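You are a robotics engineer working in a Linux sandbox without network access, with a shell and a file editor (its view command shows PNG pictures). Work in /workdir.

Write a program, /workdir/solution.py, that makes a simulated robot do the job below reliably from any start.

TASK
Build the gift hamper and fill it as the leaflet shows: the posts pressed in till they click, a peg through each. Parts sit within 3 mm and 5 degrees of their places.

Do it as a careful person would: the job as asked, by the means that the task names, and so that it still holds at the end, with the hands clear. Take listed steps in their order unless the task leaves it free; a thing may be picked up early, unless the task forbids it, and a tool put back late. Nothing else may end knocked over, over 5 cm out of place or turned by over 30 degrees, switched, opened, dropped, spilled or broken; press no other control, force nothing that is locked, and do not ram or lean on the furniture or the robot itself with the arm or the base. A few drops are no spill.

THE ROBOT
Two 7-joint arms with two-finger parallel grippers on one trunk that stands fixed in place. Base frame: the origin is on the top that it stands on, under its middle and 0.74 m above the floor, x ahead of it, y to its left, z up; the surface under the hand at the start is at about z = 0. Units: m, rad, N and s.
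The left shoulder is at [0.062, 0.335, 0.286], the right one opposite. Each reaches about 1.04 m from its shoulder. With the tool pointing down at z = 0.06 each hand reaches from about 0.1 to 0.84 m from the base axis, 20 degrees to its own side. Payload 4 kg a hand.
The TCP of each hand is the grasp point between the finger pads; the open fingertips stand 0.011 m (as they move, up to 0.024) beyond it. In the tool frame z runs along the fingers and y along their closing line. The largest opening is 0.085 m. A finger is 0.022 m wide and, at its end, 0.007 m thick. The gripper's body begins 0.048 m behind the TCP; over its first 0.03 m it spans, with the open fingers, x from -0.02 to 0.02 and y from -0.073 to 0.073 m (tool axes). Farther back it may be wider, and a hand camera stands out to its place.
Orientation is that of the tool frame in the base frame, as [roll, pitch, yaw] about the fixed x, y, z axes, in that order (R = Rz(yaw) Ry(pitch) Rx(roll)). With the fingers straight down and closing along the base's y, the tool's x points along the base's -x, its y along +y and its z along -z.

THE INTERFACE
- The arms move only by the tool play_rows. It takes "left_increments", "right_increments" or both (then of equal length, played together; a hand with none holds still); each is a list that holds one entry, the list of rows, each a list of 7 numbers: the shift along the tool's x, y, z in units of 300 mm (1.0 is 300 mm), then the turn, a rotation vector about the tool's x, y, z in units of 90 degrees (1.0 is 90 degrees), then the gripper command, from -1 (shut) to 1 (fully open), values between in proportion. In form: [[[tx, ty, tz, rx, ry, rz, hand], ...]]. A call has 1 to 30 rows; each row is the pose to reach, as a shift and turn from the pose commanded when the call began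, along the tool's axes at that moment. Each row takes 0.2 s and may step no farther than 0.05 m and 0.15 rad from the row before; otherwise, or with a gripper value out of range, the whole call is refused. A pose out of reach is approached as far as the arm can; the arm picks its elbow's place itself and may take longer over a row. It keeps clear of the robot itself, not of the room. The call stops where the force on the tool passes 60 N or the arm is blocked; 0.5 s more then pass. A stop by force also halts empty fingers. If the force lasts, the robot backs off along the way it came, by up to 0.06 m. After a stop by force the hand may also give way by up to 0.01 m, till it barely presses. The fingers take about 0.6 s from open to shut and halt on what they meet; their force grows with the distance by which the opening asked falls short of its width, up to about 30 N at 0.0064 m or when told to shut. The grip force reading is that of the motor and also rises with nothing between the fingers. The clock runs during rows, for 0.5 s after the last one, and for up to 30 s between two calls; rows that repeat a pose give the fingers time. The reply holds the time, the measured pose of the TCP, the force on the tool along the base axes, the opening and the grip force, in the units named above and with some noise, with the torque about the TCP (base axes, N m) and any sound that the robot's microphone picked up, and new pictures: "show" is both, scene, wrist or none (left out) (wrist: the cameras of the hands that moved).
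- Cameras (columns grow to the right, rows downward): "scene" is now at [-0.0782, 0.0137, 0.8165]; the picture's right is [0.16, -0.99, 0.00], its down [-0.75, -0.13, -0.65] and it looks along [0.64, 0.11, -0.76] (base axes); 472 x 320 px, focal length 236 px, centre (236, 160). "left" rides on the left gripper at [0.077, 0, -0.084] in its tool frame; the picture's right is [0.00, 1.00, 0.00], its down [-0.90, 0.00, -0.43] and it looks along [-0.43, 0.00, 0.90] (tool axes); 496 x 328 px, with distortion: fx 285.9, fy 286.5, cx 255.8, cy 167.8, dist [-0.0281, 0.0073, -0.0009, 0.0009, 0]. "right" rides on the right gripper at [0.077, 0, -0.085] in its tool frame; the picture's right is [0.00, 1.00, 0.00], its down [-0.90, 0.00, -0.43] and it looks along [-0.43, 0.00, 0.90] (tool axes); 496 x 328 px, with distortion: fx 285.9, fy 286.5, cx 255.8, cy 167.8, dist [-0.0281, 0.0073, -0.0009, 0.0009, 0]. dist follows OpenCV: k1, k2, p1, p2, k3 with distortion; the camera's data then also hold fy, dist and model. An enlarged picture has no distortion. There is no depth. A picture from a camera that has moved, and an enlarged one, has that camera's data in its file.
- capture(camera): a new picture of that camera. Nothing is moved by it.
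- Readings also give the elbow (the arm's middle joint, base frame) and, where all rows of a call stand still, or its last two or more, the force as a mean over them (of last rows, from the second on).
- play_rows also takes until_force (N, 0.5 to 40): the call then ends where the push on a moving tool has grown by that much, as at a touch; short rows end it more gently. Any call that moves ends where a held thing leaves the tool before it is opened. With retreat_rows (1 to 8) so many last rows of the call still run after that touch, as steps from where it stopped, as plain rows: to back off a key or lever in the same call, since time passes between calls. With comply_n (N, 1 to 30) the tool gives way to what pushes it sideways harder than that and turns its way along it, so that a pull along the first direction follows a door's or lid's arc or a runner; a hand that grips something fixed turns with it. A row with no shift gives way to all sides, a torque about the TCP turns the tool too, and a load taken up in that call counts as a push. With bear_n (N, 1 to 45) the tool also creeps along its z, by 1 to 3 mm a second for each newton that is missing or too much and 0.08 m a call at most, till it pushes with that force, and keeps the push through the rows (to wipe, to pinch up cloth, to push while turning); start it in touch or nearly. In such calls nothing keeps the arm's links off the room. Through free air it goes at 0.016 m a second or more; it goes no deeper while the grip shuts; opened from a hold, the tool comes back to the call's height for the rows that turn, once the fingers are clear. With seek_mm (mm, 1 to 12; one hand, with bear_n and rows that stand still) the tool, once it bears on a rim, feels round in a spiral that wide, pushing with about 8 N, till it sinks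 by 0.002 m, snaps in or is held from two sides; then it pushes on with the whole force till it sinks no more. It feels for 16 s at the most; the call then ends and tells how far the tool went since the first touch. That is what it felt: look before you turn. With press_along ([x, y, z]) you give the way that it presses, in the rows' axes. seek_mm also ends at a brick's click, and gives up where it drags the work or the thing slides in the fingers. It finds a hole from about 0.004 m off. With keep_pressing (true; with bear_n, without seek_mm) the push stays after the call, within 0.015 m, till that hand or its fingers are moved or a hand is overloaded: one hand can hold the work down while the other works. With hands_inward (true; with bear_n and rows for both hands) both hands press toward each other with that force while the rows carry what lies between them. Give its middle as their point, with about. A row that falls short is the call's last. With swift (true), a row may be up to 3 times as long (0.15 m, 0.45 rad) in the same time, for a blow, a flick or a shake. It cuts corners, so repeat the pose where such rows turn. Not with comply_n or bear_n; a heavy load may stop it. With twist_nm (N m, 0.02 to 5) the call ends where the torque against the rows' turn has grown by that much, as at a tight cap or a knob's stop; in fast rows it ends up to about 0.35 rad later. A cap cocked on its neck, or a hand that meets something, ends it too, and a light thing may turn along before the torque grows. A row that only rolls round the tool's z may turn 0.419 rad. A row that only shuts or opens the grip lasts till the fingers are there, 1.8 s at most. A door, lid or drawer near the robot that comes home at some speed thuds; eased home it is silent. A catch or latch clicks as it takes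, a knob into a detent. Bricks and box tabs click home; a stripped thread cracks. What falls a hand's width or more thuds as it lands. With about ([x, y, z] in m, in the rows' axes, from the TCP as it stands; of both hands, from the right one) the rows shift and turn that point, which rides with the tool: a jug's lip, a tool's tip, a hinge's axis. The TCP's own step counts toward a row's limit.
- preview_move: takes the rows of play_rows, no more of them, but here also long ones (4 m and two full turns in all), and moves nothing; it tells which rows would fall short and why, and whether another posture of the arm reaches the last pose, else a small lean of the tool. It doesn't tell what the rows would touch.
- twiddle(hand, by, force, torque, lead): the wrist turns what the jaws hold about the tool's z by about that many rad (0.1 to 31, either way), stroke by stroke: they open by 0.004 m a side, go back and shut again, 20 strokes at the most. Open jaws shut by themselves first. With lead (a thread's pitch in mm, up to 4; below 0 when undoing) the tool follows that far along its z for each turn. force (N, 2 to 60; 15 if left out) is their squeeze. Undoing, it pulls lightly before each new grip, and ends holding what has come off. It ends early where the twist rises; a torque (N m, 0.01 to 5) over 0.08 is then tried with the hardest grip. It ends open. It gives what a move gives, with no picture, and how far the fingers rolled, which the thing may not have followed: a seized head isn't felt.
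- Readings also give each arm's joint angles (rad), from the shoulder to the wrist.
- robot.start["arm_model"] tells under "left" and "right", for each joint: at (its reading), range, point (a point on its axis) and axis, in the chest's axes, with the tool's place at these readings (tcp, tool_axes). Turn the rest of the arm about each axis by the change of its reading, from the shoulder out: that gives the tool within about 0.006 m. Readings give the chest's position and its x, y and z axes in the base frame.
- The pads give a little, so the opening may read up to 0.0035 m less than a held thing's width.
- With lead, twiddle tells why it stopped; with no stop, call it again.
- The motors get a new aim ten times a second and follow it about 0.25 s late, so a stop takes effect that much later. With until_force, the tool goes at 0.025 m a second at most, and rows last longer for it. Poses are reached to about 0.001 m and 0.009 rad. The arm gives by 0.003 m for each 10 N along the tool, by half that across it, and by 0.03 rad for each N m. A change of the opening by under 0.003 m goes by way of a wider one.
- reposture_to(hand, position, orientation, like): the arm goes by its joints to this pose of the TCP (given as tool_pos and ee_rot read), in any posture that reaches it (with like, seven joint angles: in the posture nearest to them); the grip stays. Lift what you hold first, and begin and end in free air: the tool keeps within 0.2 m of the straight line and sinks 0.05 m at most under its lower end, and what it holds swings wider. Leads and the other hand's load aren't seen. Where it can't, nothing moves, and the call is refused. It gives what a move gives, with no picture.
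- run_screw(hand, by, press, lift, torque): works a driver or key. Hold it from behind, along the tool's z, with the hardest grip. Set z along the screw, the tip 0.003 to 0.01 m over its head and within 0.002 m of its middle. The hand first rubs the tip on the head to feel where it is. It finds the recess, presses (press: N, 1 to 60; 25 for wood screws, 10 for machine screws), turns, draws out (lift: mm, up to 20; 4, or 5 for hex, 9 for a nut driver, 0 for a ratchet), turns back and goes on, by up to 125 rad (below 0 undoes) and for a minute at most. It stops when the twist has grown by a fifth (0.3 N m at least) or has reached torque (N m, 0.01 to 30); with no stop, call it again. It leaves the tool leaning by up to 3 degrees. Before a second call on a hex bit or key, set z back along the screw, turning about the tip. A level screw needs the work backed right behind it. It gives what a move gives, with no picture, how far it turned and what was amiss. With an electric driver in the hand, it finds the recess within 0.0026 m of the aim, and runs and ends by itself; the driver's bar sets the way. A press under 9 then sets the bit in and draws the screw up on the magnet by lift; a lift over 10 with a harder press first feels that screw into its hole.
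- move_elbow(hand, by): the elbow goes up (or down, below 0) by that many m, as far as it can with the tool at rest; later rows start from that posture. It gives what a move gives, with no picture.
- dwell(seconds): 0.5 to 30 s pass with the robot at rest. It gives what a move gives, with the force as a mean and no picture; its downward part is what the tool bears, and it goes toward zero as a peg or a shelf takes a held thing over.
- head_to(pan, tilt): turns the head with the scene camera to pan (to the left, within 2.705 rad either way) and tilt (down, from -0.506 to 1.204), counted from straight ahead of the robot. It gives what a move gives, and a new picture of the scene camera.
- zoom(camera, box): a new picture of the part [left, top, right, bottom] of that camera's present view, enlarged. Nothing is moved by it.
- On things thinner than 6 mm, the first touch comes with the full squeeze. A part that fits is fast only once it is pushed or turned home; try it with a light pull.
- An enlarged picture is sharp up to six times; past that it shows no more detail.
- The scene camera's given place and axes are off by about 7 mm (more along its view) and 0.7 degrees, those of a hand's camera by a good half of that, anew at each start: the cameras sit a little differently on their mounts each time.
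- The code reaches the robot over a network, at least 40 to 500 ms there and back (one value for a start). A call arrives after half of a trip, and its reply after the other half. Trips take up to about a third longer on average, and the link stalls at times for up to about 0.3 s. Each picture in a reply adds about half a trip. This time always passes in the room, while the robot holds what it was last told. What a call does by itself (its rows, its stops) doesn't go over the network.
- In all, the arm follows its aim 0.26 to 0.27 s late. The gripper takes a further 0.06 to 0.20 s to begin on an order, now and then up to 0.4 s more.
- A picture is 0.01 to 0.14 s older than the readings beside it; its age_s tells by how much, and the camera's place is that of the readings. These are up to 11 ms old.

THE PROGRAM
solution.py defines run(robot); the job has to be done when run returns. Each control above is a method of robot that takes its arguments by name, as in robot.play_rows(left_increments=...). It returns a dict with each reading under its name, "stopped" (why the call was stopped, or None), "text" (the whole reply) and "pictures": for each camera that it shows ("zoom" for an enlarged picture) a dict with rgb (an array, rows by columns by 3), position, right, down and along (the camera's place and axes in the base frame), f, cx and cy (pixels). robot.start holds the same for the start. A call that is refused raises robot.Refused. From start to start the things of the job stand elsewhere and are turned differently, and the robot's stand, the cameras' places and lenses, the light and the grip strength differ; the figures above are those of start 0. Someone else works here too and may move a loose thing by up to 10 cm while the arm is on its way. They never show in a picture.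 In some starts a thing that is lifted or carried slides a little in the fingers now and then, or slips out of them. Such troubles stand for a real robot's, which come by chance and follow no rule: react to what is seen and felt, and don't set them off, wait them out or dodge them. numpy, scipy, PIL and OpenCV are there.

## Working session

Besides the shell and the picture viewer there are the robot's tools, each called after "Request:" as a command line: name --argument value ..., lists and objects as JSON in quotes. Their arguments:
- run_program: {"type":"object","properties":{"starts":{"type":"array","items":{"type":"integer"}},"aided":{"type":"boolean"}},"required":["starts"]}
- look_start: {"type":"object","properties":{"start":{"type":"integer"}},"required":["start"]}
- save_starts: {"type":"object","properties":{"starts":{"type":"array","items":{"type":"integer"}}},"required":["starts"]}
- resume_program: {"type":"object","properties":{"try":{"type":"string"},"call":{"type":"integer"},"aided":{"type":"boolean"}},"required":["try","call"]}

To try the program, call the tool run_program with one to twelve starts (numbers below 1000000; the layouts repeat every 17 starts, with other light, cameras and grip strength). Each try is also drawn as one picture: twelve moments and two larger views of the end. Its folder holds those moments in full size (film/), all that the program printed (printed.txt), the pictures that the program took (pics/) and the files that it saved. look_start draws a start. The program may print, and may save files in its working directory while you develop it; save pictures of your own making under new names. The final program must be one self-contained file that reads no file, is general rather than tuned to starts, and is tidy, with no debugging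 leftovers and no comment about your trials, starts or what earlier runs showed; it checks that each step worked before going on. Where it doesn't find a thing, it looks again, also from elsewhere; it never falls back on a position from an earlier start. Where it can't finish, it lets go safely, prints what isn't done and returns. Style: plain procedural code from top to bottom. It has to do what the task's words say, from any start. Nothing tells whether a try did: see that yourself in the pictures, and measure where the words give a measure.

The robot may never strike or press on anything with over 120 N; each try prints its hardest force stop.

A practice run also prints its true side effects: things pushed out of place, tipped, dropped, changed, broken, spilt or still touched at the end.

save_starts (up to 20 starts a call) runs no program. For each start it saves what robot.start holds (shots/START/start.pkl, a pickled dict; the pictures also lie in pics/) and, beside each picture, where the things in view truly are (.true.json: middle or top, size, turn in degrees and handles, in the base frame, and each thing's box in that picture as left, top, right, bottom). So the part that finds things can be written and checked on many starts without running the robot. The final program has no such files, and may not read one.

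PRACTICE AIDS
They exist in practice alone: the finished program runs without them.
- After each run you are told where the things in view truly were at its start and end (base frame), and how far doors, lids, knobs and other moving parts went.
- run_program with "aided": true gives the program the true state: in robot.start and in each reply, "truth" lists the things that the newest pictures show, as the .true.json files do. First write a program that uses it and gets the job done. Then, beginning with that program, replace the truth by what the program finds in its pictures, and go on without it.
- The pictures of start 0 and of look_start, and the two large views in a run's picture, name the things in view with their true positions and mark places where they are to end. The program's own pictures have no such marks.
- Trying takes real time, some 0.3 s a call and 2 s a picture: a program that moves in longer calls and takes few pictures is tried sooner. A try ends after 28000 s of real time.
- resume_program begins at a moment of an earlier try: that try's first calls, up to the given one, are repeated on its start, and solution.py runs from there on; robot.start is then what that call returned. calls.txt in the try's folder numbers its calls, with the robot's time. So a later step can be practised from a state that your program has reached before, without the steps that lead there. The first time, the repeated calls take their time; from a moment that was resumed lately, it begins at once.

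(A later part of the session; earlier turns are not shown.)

```bash
cd /workdir; cat src/65_plan*; cat src/90_main*
```

```text
# ---------------------------------------------------------------- choosing a grasp

HOVER = 0.06  # the hand comes and goes straight over this height
SPARE = 0.014  # the fingers are this much wider than the part when it goes from hand to hand
LEANS = (0, 0.12, -0.12, 0.25, -0.25, 0.45, -0.45)


def grasps(spots, width, spares, leans=LEANS, yaws=(0, np.pi), strain=4.0, best_lean=0.0):
    """Grasps in a part's frame. A spot is where the fingertips reach to (mm), with what it costs;
    the fingers close across each yaw, lean along it, and come open by each spare width."""
    found = []
    for (x, y, z, cost), yaw, lean, spare in itertools.product(spots, yaws, leans, spares):
        tips = pointing_down(np.array([x, y, z + 11 * abs(np.sin(lean))]) * MM, yaw, lean)
        found.append({"pose": tips @ pose((0, 0, -tip_length(width * MM))), "width": width * MM,
                      "opening": (width + spare) * MM,
                      "cost": cost + strain * abs(lean - best_lean) + 0.5 * (spare < spares[0])})
    return found


def tray_grasps(height):
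    return (grasps([(0, y, height - 20, 0) for y in (-59, 59)], 6, (20, 8), LEANS[:5])
            + grasps([(x, 0, height - 20, 1.5) for x in (-77, 77)], 6, (20, 8), LEANS[:5], (np.pi / 2, -np.pi / 2)))


def post_grasps():
    spots = [(x, 0, 1.2, abs(x - 20) / 40) for x in (-20, 0, 20, 42)]
    leans = (0.8, 0.65, 0.95, 0.5, 1.05, 0.35, 0, -0.35, -0.5)
    face_up = (grasps(spots, 34, (12, 5), leans, (np.pi,), 2.0, 0.8) + grasps(spots, 34, (12, 5), LEANS, (0,), 1.0, 3.0)
               + grasps([(80, 0, 1.2, 2.5)], 22, (12, 5), leans, (np.pi,), 2.0, 0.8))
    return face_up + [{**grasp, "pose": turned_over("post") @ grasp["pose"]} for grasp in face_up]


def pinches(piece, widest=50):
    """Grasps from all sides on a block of a part (mm)."""
    found = []
    for frame in [flat(0, 0, 0, yaw) @ rest for rest in RESTS for yaw in (0, np.pi / 2)]:
        (left, front, bottom), (right, back, top) = np.sort(apply(frame, piece), 0)
        if back - front < widest:
            reach = min(max(0, (right - left) / 2 - 11), 65)
            spots = [((left + right) / 2 + x, (front + back) / 2, max(bottom + 1, top - 17), 1 + abs(x) / 100)
                     for x in np.linspace(-reach, reach, 1 + 2 * min(2, round(reach / 20)))]
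            leans = (0, 0.4, -0.4, 0.8, -0.8)
            found += [{**grasp, "pose": inverse(frame) @ grasp["pose"]} for grasp in
                      grasps(spots, back - front, (14, 6), leans, strain=4 if top - bottom < 6 else 0.5)]
    return found


def wall_pinches(height):
    return sum((pinches(block(160, 6, 5, height, 0, 59 * side), 10) + pinches(block(6, 124, 5, height, 77 * side), 10)
                for side in (-1, 1)), [])


def jar_pinches():
    """Grasps across the jar's body and across its ends, from all round."""
    middles = [(pointing_down((0, 0, 15 * MM), 0, lean), 47.5) for lean in np.arange(16) * np.pi / 8]
    middles += [(pose((0, 0, 21 * MM), (side * np.pi / 2, 0, 0)), 42) for side in (-1, 1)]
    return [{"pose": middle @ pose((0, 0, 8 * MM - tip_length(width * MM))), "width": width * MM,
             "opening": (width + spare) * MM, "cost": 1 + 2 * (width < 45) + 0.5 * (spare < 14)}
            for middle, width in middles for spare in (14, 5)]


BAR_GRASPS = grasps([(0, 0, 15.5, 0), (-15, 0, 15.5, 1), (15, 0, 15.5, 1)], 43, (14, 5), LEANS[:5], strain=8)
JAR_GRASPS = grasps([(0, 0, 32, 0)], 40, (14, 5), LEANS[:5], (np.pi / 2, -np.pi / 2), 8)
GRASPS = {
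    "deep tray": tray_grasps(59),
    "shallow tray": tray_grasps(41),
    "long divider": grasps([(x, 0, 15, abs(x) / 20) for x in (0, -20, 20)], 4, (9,)),
    "short divider": grasps([(x, 0, 15, 0) for x in (-17, 17)], 4, (9,)),
    "plain divider": grasps([(x, 0, 11, abs(x) / 20) for x in (0, -20, 20)], 4, (9,)),
    "dark jar": JAR_GRASPS,
    "pale jar": JAR_GRASPS,
    "red bar": BAR_GRASPS,
    "green bar": BAR_GRASPS,
    "blue bar": BAR_GRASPS,
    "lid": grasps([(0, 0, 14, 0)], 18, (14,), LEANS[:5], np.arange(4) * np.pi / 2),
    "post": post_grasps(),
    "rail": grasps([(x, 0, 2, abs(x) / 30) for x in (0, -20, 20, -45, 45)], 34, (12, 5)),
    "peg": grasps([(x, 0, 1.2, 0) for x in (-20, 20)], 9, (12, 5)),
}
PINCHES = {  # for a part that has fallen, or that is hard to reach
    "deep tray": wall_pinches(59),
    "shallow tray": wall_pinches(41),
    "long divider": pinches(block(153, 4, 0, 30)),
    "short divider": pinches(block(117, 4, 0, 30)),
    "plain divider": pinches(block(117, 4, 0, 25)),
    **dict.fromkeys(("dark jar", "pale jar"), jar_pinches()),
    **dict.fromkeys(("red bar", "green bar", "blue bar"), pinches(block(104, 43, 0, 24))),
    "lid": pinches(block(160, 124, 0, 11.5))
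    + grasps([(0, 0, 14, 1)], 18, (14,), (0, 0.4, -0.4, 0.8, -0.8), np.arange(8) * np.pi / 4),
    "post": pinches(block(140, 34, 0, 12, -11)),
    "rail": pinches(block(150, 34, 0, 14)),
    "peg": pinches(block(39, 9, 0, 9)),
}


def turns_of(kind):
    """The ways to turn a part that leave it as it was."""
    spins = 16 if "jar" in kind else 1 if kind == "post" else 2
    rolls = 4 if kind == "peg" else 2 if kind in ("post", "rail", "plain divider") else 1
    return [about(middle_of(kind), (2 * np.pi * roll / rolls, 0, 0)) @ flat(0, 0, 0, 2 * np.pi * spin / spins)
            for roll in range(rolls) for spin in range(spins)]


def from_above(target):
    """Whether the fingers point down well enough, and close level, to set a part down."""
    return target[2, 2] < -0.3 and abs(target[2, 1]) < 0.15


def way_out(target):
    """The direction along the fingers' faces that is the most nearly upward."""
    return unit(UP - target[2, 1] * target[:3, 1])


def effort(hand, target, opening, obstacles):
    """What it costs to bring the tool down to this pose; infinite where that cannot be done."""
    if target[2, 2] > -0.3:
        return np.inf
    boxes, places = tool_boxes(opening), [moved(target, far * way_out(target)) for far in (0, 0.01, 0.03, HOVER)]
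    longest = max(stretch(hand, target), stretch(hand, places[-1]))
    if longest > REACH or lowest(target, boxes) < 0.5 * MM:
        return np.inf
    least = min(clearance(place, boxes, obstacles) for place in places)
    if least < 0.2 * MM:
        return np.inf
    postures = [reachable(hand, place) for place in (target, places[-1])]
    if any(angles is None for angles in postures):
        return np.inf
    return (400 * max(0, 0.003 - least) + 40 * max(0, longest - 0.7) + max(0, abs(postures[0][6]) - 2.2)
            + 2 * abs(target[2, 1]))


def swayed(grasp, sway):
    """The grasp with the hand swung sideways about the lower fingertip."""
    tips = pose((0, np.sign(sway) * grasp["opening"] / 2, tip_length(grasp["width"])))
    return grasp["pose"] @ tips @ pose(turn=(sway, 0, 0)) @ inverse(tips)


def best_pick(hand, kind, place, grasp, others, sways, turns=None):
    """The cheapest way to take a part with this grasp: its cost, the part's turn and the hand's pose on it."""
    best = np.inf, None, None
    for sway, turn in itertools.product(sways, turns or turns_of(kind)):
        if 15 * abs(sway) < best[0]:
            aim = swayed(grasp, sway)
            cost = 15 * abs(sway) + effort(hand, place @ turn @ aim, grasp["opening"], others + [(kind, place)])
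            best = min(best, (cost, turn, aim), key=lambda option: option[0])
    return best


def put_cost(hand, kind, goals, grasp, others):
    """The cost of bringing a part, so held, to each of these poses in turn, and of letting go at the last."""
    return max(effort(hand, goal @ grasp["pose"], grasp["width"] + RELEASE, others) for goal in goals)


def best_plan(kind, place, goals, others, sways=(0,), turns=None):
    """The cheapest hand and grasp that take a part from its place to the goals, or None."""
    best, limit = None, np.inf
    for grasp, hand in itertools.product(sorted(GRASPS[kind], key=lambda grasp: grasp["cost"]), HANDS):
        cost = grasp["cost"]
        if cost < limit:
            cost += put_cost(hand, kind, goals, grasp, others)
        if cost < limit:
            pick, turn, aim = best_pick(hand, kind, place, grasp, others, sways, turns)
            if cost + pick < limit:
                limit = cost + pick
                best = {**grasp, "hand": hand, "turn": turn, "aim": aim, "cost": limit}
    return best


def is_bare(kind, place):
    """Whether the last survey showed nothing strange under and round a part at this pose."""
    bare, frame = STATE["bare"]
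    bounds = apply(inverse(frame) @ place, SHAPES[kind]["corners"])
    low, high = np.int32([bounds.min(0) - 0.03, bounds.max(0) + 0.03] / np.float64(CELL))
    return bare[low[1]:high[1], low[0]:high[0]].mean() > 0.97


def free_spots(kind, place, others, rest=np.eye(4), margin=0.03):
    """Poses on the bare table, with this side down and with room round them, the nearest first."""
    rest = pose(-middle_of(kind, rest)) @ rest
    yaws = np.arange(4 if kind == "post" or rest[2, 2] < 0.9 else 1 if "jar" in kind else 2) * np.pi / 2
    spots = [flat(x, y, -underside(kind, rest), yaw) @ rest
             for x in (0.5, 0.57, 0.64, 0.71) for y in np.arange(-0.3, 0.6, 0.06) for yaw in yaws]
    spots = [spot for spot in spots if is_bare(kind, spot) and clearance(spot, SHAPES[kind]["boxes"], others) > margin]
    return sorted(spots, key=lambda spot: apart(spot, place)[0] + 2 * abs(spot[0, 3] - 0.57))


def cheapest(options, count):
    return sorted((option for option in options if option["cost"] < np.inf), key=lambda option: option["cost"])[:count]


def all_picks(kind, place, others):
    """The plans that take the part up at all, the cheapest first."""
    sways = (0, 0.06, -0.06) if "divider" in kind else (0, 0.08, -0.08, 0.16, -0.16, 0.24, -0.24)
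    return cheapest([{**grasp, "hand": hand, "turn": turn, "aim": aim, "cost": grasp["cost"] + cost}
                     for grasp in GRASPS[kind] + PINCHES[kind] for hand in HANDS
                     for cost, turn, aim in [best_pick(hand, kind, place, grasp, others, sways)]], None)


def best_detour(kind, place, picks, goals, others, limit):
    """A spot on the table from which the part goes to its goals better, and the pick that brings it there."""
    best = None, None
    picks = [pick for pick in picks if any(from_above(spin @ pick["pose"]) for spin in turns_of(kind))][:16]
    puts = cheapest([{**grasp, "hand": hand, "cost": grasp["cost"] + put_cost(hand, kind, goals, grasp, others)}
                     for grasp in GRASPS[kind] for hand in HANDS], 12)
    for spot in free_spots(kind, place, others) if picks and puts else ():
        if picks[0]["cost"] / 2 + puts[0]["cost"] + 0.2 > limit:
            break
        second = min(put["cost"] + best_pick(put["hand"], kind, spot, put, others, (0,))[0]
                     if put["cost"] < limit else np.inf for put in puts)
        for pick, spin in itertools.product(picks, turns_of(kind)):
            if pick["cost"] / 2 + second < limit and from_above(spin @ pick["pose"]):
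                cost = (pick["cost"] + put_cost(pick["hand"], kind, [spot @ spin], pick, others)) / 2 + second
                if cost < limit:
                    limit, best = cost, (spot @ spin, pick)
    return best


def meeting_place(holds, others):
    """A pose of the part in the air at which both hands, coming from their own sides, have these holds on it."""
    wrists = [apply(holds[hand], (0, 0, -WRIST)) for hand in HANDS]
    middle, across = sum(holds[hand][:3, 3] for hand in HANDS) / 2, unit(wrists[0] - wrists[1])
    ahead = unit(np.cross(across, sum(wrists) / 2 - middle + 0.1 * MM))
    frame = pose(middle, Rotation.from_matrix(np.c_[ahead, across, np.cross(ahead, across)]).as_rotvec())
    best, least = None, np.inf
    for (x, y), roll in itertools.product(((0.58, -0.1), (0.58, 0), (0.65, -0.05)), np.arange(-3, 5) * np.pi / 4):
        for height in (0.16, 0.22, 0.28):
            place = pose((x, y, height), (0, -roll, 0)) @ inverse(frame)
            targets = [(hand, place @ holds[hand] @ pose((0, 0, -back))) for hand in HANDS for back in (0, HOVER)]
            boxes = tool_boxes(0.06)
            if all(lowest(target, boxes) > 0.08 and clearance(target, boxes, others) > 0.04 for _, target in targets):
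                postures = [reachable(hand, target) for hand, target in targets]
                if all(angles is not None for angles in postures):
                    strain = height + np.abs(np.array(postures)[:, 4:] - (0, 1.1, 0)).max(0) @ (0.1, 0.2, 0.05)
                    best, least = (place, strain) if strain < least else (best, least)
                    break
    return best


def best_exchange(kind, picks, goals, others):
    """A plan by which one hand picks the part up and the other takes it over in the air, or None.
    If it can, the second hand holds it so that it can go straight to the goals."""
    options = []
    for hand, grasp in itertools.product(HANDS, GRASPS[kind]):
        put = put_cost(hand, kind, goals, grasp, others)
        for pick, turn in itertools.product([pick for pick in picks if pick["hand"] != hand][:20], turns_of(kind)):
            boxes = tool_boxes(pick["width"] + SPARE), tool_boxes(grasp["width"] + SPARE)
            gaps = (gap(pick["pose"] @ pose((0, 0, -back)), boxes[0], turn @ grasp["pose"] @ pose((0, 0, -ahead)), boxes[1])
                    for back, ahead in ((0, 0), (0.025, 0), (0, 0.025), (0.05, 0), (0, 0.05)))
            least = next(gaps)
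            if least > 0.005 and min(gaps) > 0.005:
                options.append({**grasp, "hand": hand, "turn": turn, "aim": grasp["pose"], "pick": pick,
                                "opening": grasp["width"] + SPARE, "direct": put < np.inf,
                                "cost": pick["cost"] + grasp["cost"] + min(put, 5) + 150 * max(0, 0.02 - least)})
    for plan in cheapest(options, 60):
        pick = plan["pick"]
        place = meeting_place({pick["hand"]: pick["pose"], plan["hand"]: plan["turn"] @ plan["pose"]}, others)
        if place is not None:
            return {**plan, "meeting": place}
    return None




# ---------------------------------------------------------------- the job

TRIES = 6


def loose(kind):
    return [part for part in STATE["parts"] if part["kind"] == kind and not part["built"] and part["pose"] is not None]


def choose(robot, job):
    """A part for the step and the plan to take it by. If that helps, it is first set down elsewhere on the table;
    if it lies so that no hand can set it upright, it goes from hand to hand."""
    kind, goals = job["kind"], goals_of(job)
    sways = (0, 0.04, -0.04, 0.08, -0.08, 0.12, -0.12, 0.16, -0.16) if "divider" in kind else (0,)
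    for attempt in range(3):
        parts = [part for part in loose(kind) if not lies_flat(kind, part["pose"])] or loose(kind)
        if not parts:
            raise Setback(f"no {kind} was found")
        plans = [(part, best_plan(kind, part["pose"], goals, scenery(part), sways)) for part in parts]
        part, plan = min(plans, key=lambda option: option[1]["cost"] if option[1] else 99 + option[0]["pose"][0, 3])
        if plan and (plan["cost"] < 2 or "divider" in kind or attempt):
            return part, plan
        picks = all_picks(kind, part["pose"], scenery(part))
        spot, pick = best_detour(kind, part["pose"], picks, goals, scenery(part), plan["cost"] - 1 if plan else 20)
        if pick:
            take(robot, part, pick)
            set_down(robot, pick["hand"], spot)
            continue
        plan = plan or best_exchange(kind, picks, goals, scenery(part))
        if plan is None:
            break
        if plan.get("direct", True):
            return part, plan
        take(robot, part, plan)
        put_aside(robot, plan["hand"])
    raise Setback(f"no way was found to bring the {kind} to its place")


def in_place(part, job):
    return miss_of(part, job) < (0.0018 if job["kind"] == "peg" else 0.004 if "bar" in job["kind"] else 0.003)


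def part_way_in(part, job):
    """Whether the part is in its place, or has entered it and needs only to be pushed on."""
    if in_place(part, job):
        return True
    bounds = SHAPES[part["kind"]]["corners"]
    offsets = apply(inverse(hamper()) @ part["pose"], bounds) - apply(job["seat"], bounds)
    return (any(word in part["kind"] for word in ("divider", "post", "rail", "peg"))
            and norm(np.cross(offsets, job["along"]), 1).max() < 0.004
            and np.abs(offsets @ job["along"]).max() < job["way"] - 0.001)


def fetch_and_seat(robot, job):
    """Brings a part into the step's seat; returns it, and whether it was felt to get all the way."""
    part, plan = choose(robot, job)
    views = [overview(robot, plan["hand"], goals_of(job)[0] @ plan["pose"])]
    sight_hamper(views, 0.003)
    take(robot, part, plan)
    return part, seat_part(robot, plan["hand"], job, views)


def do_step(robot, job):
    """Seats the step's part, and checks that it sits in its place."""
    kind, STATE["clicked"] = job["kind"], False
    there = [part for part in loose(kind) if part_way_in(part, job) and not part.pop("stuck", False)]
    part, home = (there[0], in_place(there[0], job)) if there else fetch_and_seat(robot, job)
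    for attempt in range(4):
        if not home and ("divider" in kind or kind == "rail"):
            press_down(robot, part, job)
        elif attempt and kind == "peg":
            centre_peg(robot, part, job)
        elif attempt:
            break
        sight_seated(robot, part, job)
        if not part_way_in(part, job):
            break
        if kind == "post":
            click_home(robot, part, job)
        home = kind == "post" or in_place(part, job)
        if home:
            return add_to_hamper(part, job["seat"])
    part["stuck"] = kind != "peg"
    raise Setback(f"the {kind} does not sit in its place")


def recover(robot, attempt):
    """Empties the hands and looks the table over again, each time from other places."""
    for hand in HANDS:
        if STATE[hand]["held"]:
            put_aside(robot, hand)
    survey(robot, LOOKOUTS[attempt % 2])


def begin(robot):
    """Finds the parts and takes the plinth as the hamper's base."""
    read_arms(robot.start)
    take_reply(robot.start)
    read_cameras(robot.start)
    STATE["parts"] = [new_part(kind) for kind in ["plinth", "rack"] + [job["kind"] for job in STEPS]]
    first_survey(robot)
    if missing_parts():
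        survey(robot, LOOKOUTS[1])
    plinth = STATE["parts"][0]
    if plinth["pose"] is None:
        raise Setback("the plinth was not found")
    if plinth["pose"][:2, 0] @ (-1, 1) < 0:
        plinth["pose"] = plinth["pose"] @ flat(0, 0, 0, np.pi)
    add_to_hamper(plinth, np.eye(4))


def persist(robot, job):
    """Tries a step till it has worked; tells whether it has."""
    for attempt in range(TRIES):
        try:
            if attempt:
                recover(robot, attempt - 1)
            do_step(robot, job)
            return True
        except (Setback, robot.Refused) as setback:
            print(f"Setback with the {job['kind']}: {setback}.")
    return False


def withdraw(robot):
    """Puts down what the hands still hold, and takes them away from the work."""
    for hand in HANDS:
        try:
            if STATE[hand]["held"]:
                put_aside(robot, hand)
            if STATE["working"] == hand:
                travel(robot, hand, PARKED[hand])
        except (Setback, robot.Refused) as setback:
            print(f"The {hand} hand could not withdraw: {setback}.")


def run(robot):
    STATE["working"] = None
    to_do = list(STEPS)
    try:
        begin(robot)
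        while to_do and persist(robot, to_do[0]):
            to_do.pop(0)
    except (Setback, robot.Refused) as setback:
        print(f"The work could not begin: {setback}.")
    withdraw(robot)
    print("Not done: " + ", ".join(job["kind"] for job in to_do) + "." if to_do else "The hamper is built and filled.")
```

```bash
cd /workdir; cat src/70_sight*
```

```text
# ---------------------------------------------------------------- keeping track of the parts

LARGE = ("plinth", "deep tray", "shallow tray", "lid", "rack", "rail", "post", "red bar", "green bar", "blue bar")
SMALL = ("dark jar", "pale jar", "peg")
OUTSIDE = ("plinth", "deep tray", "shallow tray", "lid", "post", "rail")  # what shows of the hamper
LOOKOUTS = ([("right", pointing_down((0.58, y, 0.34), 0, 0.38)) for y in (0.0, -0.28)]
            + [("left", pointing_down((0.58, y, 0.34), 0, 0.38)) for y in (0.52, 0.26)],
            [("right", pointing_down((0.6, y, 0.25), 0, 0.25)) for y in (-0.38, -0.14)]
            + [("left", pointing_down((0.6, y, 0.25), 0, 0.25)) for y in (0.6, 0.38, 0.12)])


def first_survey(robot):
    """Looks the table over, finds the parts, and finds how the cameras sit on the hands."""
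    find_stands(as_view("scene", robot.start["pictures"]["scene"]))
    views = []
    for hand, place in LOOKOUTS[0][2], LOOKOUTS[0][0]:
        repose(robot, hand, place)
    for hand, place in LOOKOUTS[0]:
        follow(robot, hand, line(tool(hand), place) + [place])
        views.append(look(robot, hand))
    for view in views[::2]:
        read_mat(view)
        seat_camera(view)
    detect(views, LARGE)
    found = [part for part in STATE["parts"] if part["pose"] is not None and part["kind"] in LARGE]
    for part, place in zip(found, fit_mounts([(part["kind"], part["pose"]) for part in found], views)):
        part["pose"] = place
    detect(views, SMALL)
    detect_dividers(views)
    map_bare_table(views)
    STATE["working"] = "left"


def map_bare_table(views):
    """Notes where the table shows only its mat or things that are known."""
    layers = [np.maximum(share(view, "mat"), 1 - unexplained({**view, "blockers": []}, scenery())) for view in views]
    plans, frames = zip(*(plan_view(view, layer, 0, BENCH.mean(0), 0, 0.65) for view, layer in zip(views, layers)))
    STATE["bare"] = np.max(plans, 0) > 0.4, frames[0]


def survey(robot, lookouts):
    """Looks the table over again: forgets what is no longer there, and seeks what is missing."""
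    views = []
    for hand, place in lookouts:
        travel(robot, hand, place)
        set_opening(robot, hand, FULL_OPENING)
        views.append(look(robot, hand))
    for part in STATE["parts"]:
        if part["pose"] is not None and not part["built"] and part["kind"] != "stand":
            kind, place, others = part["kind"], part["pose"], scenery(part)
            if not lies_flat(kind, place):
                lose(part, place)
            elif any(visible(kind, place, view, others) > 0.5 for view in views):
                place, merit = judge(kind, place, views, others)
                part["pose"] = place if merit > 0.15 else None
    if built():
        find_hamper(views)
    detect(views, LARGE)
    detect(views, SMALL)
    detect_dividers(views)
    for part in STATE["parts"] if built() else ():
        if part["pose"] is None:
            hunt(robot, part, views)
    map_bare_table(views)


def vantages(hand, point, distance):
    """The poses that the hand can take to see the point from above and from round about."""
    way = point - STATE[hand]["points"][1]
    found = []
    for lean, sway in ((0.45, 0), (0.8, 0.35), (0.1, 0), (0.7, -0.45), (0.3, 0.45), (1.0, 0), (0.4, -0.3), (0.65, 0)):
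        turn = pointing_down((0, 0, 0), 0.5 * np.arctan2(way[1], way[0]), lean) @ pose(turn=(sway, 0, 0))
        camera = turn @ STATE[hand]["mount"]
        place = moved(turn, point - distance * camera[:3, 2] - camera[:3, 3])
        if reachable(hand, place) is not None and clearance(place, tool_boxes(FULL_OPENING), scenery()) > 0.025:
            found.append(place)
    return found


def look_round(robot, point, distance, count, *things):
    """Pictures of the point from several sides; those that show the hamper are made to agree on it."""
    options = [(hand, vantages(hand, point, distance + more)[:count])
               for more in (0, 0.05) for hand in (STATE["working"], other_hand(STATE["working"]))]
    hand, places = max(options, key=lambda option: len(option[1]))
    views = []
    for place in places:
        travel(robot, hand, place)
        set_opening(robot, hand, FULL_OPENING)
        views.append(look(robot, hand, *things))
    if len(views) < 2:
        raise Setback("no arm can look there")
    for number, view in enumerate(view for view in views if visible("hamper", hamper(), view) > 0.6):
        place, support = fit_hamper([view], 0.002)
        if support > 0.5 and number:
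            view["tool"] = hamper() @ inverse(place) @ view["tool"]
        elif support > 0.5:
            put_hamper(place)
    return views


def hunt(robot, part, views):
    """Seeks a part that may lie anyhow: where the survey's pictures hint at it, and where it was lost."""
    kind, least = part["kind"], 0.1
    hints = [] if part["lost at"] is None else [part["lost at"]]
    guess, merit = locate(kind, views, BENCH, scenery(), hints)
    spots = [middle_of(kind, guess)] * bool(merit > 0.04)
    for lost_at in [middle_of(kind, hint) * (1, 1, 0.5) for hint in hints]:
        spots += [lost_at] * all(norm((spot - lost_at)[:2]) > 0.06 for spot in spots)
    for spot in spots:
        close = look_round(robot, spot, 0.27, 4)
        place, merit = locate(kind, close, spot[:2] + [[-0.12], [0.12]], scenery(part), hints + [guess])
        place, support = fit(kind, place, close, (0.001, 0.001, 0.001, 0.015, 0.015, 0.015), scenery(part))
        if merit > least and support > 0.4:
            part["pose"], least = settle(kind, place, close), merit
        if least > 0.25:
            break


def seen_well(kind, place, support, view, others):
    return support > 0.55 or support > 0.35 and colour_match(kind, place, view, others) > 0.4


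def sight(robot, hand, part, spread):
    """Measures a loose part anew; it counts as missing if it is not there."""
    kind, place, others = part["kind"], part["pose"], scenery(part)
    view = look(robot, hand, (kind, place))
    free = 0 if lies_flat(kind, place) else np.array((0, 0, 0.001, 0.015, 0.015, 0))
    place, support = fit(kind, place, [view], np.add(level(spread, 10 * spread), free), others)
    if not seen_well(kind, place, support, view, others):
        if part["doubted"] or not lies_flat(kind, part["pose"]):
            lose(part, part["pose"])
        part.update(pose=None, doubted=True)
        raise Setback(f"the {kind} is not where it was")
    part["pose"] = place


def fit_simply(kind, place, view, spreads, others, frame=None):
    """The fit with the narrowest of the spreads, unless a wider one explains the picture clearly better."""
    best = None, -1, False
    for spread in spreads:
        found, support = fit(kind, place, [view], spread, others, frame)
        if support > best[1] + 0.07:
            best = found, support, spread is not spreads[0]
    return best


def sight_load(robot, hand):
    """Measures how the part lies in the fingers; returns the picture, with the part masked."""
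    view, kind = look(robot, hand), STATE[hand]["held"]["kind"]
    bare = {**view, "blockers": view["blockers"][:1]}
    downward = np.arctan2(*-view["tool"][2, [0, 2]])
    pads = view["tool"] @ pose((0, 0, tip_length(reading(hand, "opening")) - 0.007), (0, downward, 0))
    swing_of = 0.5 if "divider" in kind else 15  # a divider is seen on edge, which hides its swing
    spreads = [(0.0007, 0.0004, 0.0005, 0.004, 0.005, 0.004)] + [
        (0.0014, 0.0004, slide, 0.008, swing_of * slide, 0.006) for slide in (0.002, 0.006)]
    place, support, slid = fit_simply(kind, view["tool"] @ STATE[hand]["settled"], bare, spreads, scenery(), pads)
    if not seen_well(kind, place, support, bare, []):
        raise Setback(f"the {kind} does not lie in the fingers as it should")
    STATE[hand]["in hand"] = inverse(view["tool"]) @ place
    if slid:
        STATE[hand]["settled"] = STATE[hand]["in hand"]
    view["blockers"] = blockers(hand, view["tool"])
    view["clear"] = cv2.erode(unexplained(view, []), np.ones((7, 7)))
    return view


def built(*kinds):
    return [part for part in STATE["parts"] if part["built"] and (part["kind"] in kinds or not kinds)]


def hamper():
    return built("plinth")[0]["pose"]


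def put_hamper(place):
    for part in built():
        part["pose"] = place @ part["seat"]


def add_to_hamper(part, seat):
    """Notes the part as built in, and draws the hamper's shape anew."""
    part.update(built=True, seat=seat)
    put_hamper(hamper())
    pieces = [(SHAPES[piece["kind"]], piece["seat"]) for piece in built(*OUTSIDE)]
    boxes = np.concatenate([np.sort(apply(at, model["boxes"]), 1) for model, at in pieces])
    SHAPES["hamper"] = {"boxes": boxes, "corners": corners(boxes.min((0, 1)), boxes.max((0, 1))),
                        **{key: np.concatenate([apply(at, model[key]) for model, at in pieces])
                           for key in ("points", "skin")},
                        **{key: np.concatenate([model[key] @ at[:3, :3].T for model, at in pieces])
                           for key in ("tangents", "outward")}}


def level_hamper():
    return flat(*hamper()[:2, 3], 0, yaw_of(hamper()))


def find_hamper(views):
    """Seeks the hamper round its last place, if it is no longer there."""
    view = max(views, key=lambda view: visible("hamper", hamper(), view) - apart(view["tool"], hamper())[0])
    others = scenery(*built(*OUTSIDE))
    place, support = fit("hamper", level_hamper(), [view], level(0.004, 0.03), others)
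    if support < 0.6:
        shifts = np.linspace(-0.1, 0.1, 9)
        starts = [moved(level_hamper(), (x, y, 0)) @ flat(0, 0, 0, yaw)
                  for x in shifts for y in shifts for yaw in (-0.25, 0, 0.25)]
        fits = [fit("hamper", start, [view], level(0.01, 0.09)) for start in starts if visible("hamper", start, view) > 0.6]
        place, support = max(fits + [(place, support)], key=lambda result: result[1])
    if support > 0.45:
        put_hamper(place)


def fit_hamper(views, spread):
    return fit("hamper", level_hamper(), views, (spread, spread, 0.0005, 0.002, 0.002, 6 * spread), scenery(*built(*OUTSIDE)))


def sight_hamper(views, spread):
    """Measures the hamper anew as a whole."""
    place, support = fit_hamper(views, spread)
    if support < 0.55:
        raise Setback("the hamper is not where it was")
    put_hamper(place)


def overview(robot, hand, target):
    """A picture of the hamper from over a pose of the hand, or as little turned from it as the arm allows."""
    for turn in (0, 0.5, -0.5, 1, -1, np.pi / 2, -np.pi / 2, np.pi):
        place = hamper() @ flat(0, 0, 0, turn) @ inverse(hamper()) @ target @ pose((0.025, 0, 0))
        place = lifted(hand, place, max(target[2, 3] + 0.1, 0.2))
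        if reachable(hand, place) is not None and clearance(place, tool_boxes(FULL_OPENING), scenery()) > 0.01:
            travel(robot, hand, place)
            set_opening(robot, hand, FULL_OPENING)
            return look(robot, hand, ("hamper", hamper()), ("hamper", raised(hamper(), 0.06)))
    raise Setback("the arm cannot look at the hamper")


def sight_seat(views, job):
    """Where the step's part has to go, by the very parts that it goes into."""
    mates = built(job["mate"])
    if job["kind"] == "peg":
        mates = [min(mates, key=lambda mate: apart(mate["seat"], job["seat"])[0])]
    spread = (0.0007, 0.0007, 0.0004, 0.001, 0.001, 0.005)
    places = [fit(mate["kind"], mate["pose"], views, spread, scenery(mate))[0] for mate in mates]
    if job["kind"] == "rail":
        first, second = (apply(place, POST_TOP) for place in places)
        way = (second - first) * np.sign((second - first) @ hamper()[:3, 0])
        return flat(*(first + second)[:2] / 2, (hamper() @ job["seat"])[2, 3], np.arctan2(way[1], way[0]))
    return places[0] @ inverse(mates[0]["seat"]) @ job["seat"]


def miss_of(part, job):
    """How far the part's farthest corner is from its place; a part that looks alike when turned is turned to suit."""
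    seat, bounds = hamper() @ job["seat"], SHAPES[part["kind"]]["corners"]
    part["pose"] = min((part["pose"] @ turn for turn in turns_of(part["kind"])), key=lambda place: apart(place, seat)[1])
    if "jar" in part["kind"]:
        bounds = bounds * UP
    return norm(apply(part["pose"], bounds) - apply(seat, bounds), 1).max()


def fit_seated(kind, seat, views, others):
    """The part's pose and support: in its seat, unless some pose near that explains the pictures clearly better."""
    views = mask_known_edges(views, others)
    place, support = fit(kind, seat, views, (0.0015, 0.0015, 0.0003, 0.002, 0.002, 0.01), others)
    for first, wide in itertools.product(range(len(views)), (0.002, 0.005)):
        spread = (wide, wide, 0.004, 0.035, 0.035, 10 * wide)
        amiss, backing = fit(kind, raised(seat, 0.002), views[first:] + views[:first], spread, others)
        if backing > support + 0.07:
            place, support = amiss, backing
    return place, support


def sight_seated(robot, part, job):
    """Measures, from several sides, a part that was let go in its seat."""
    kind = part["kind"]
    views = look_round(robot, middle_of(kind, hamper() @ job["seat"]), 0.24, 3, ("hamper", hamper()), (kind, part["pose"]))
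    sight_hamper(views, 0.001)
    place, support = fit_seated(kind, hamper() @ job["seat"], views, scenery(part))
    if not seen_well(kind, place, support, views[0], scenery(part)):
        lose(part, part["pose"])
        raise Setback(f"the {kind} is not seen in its place")
    part["pose"] = place
```

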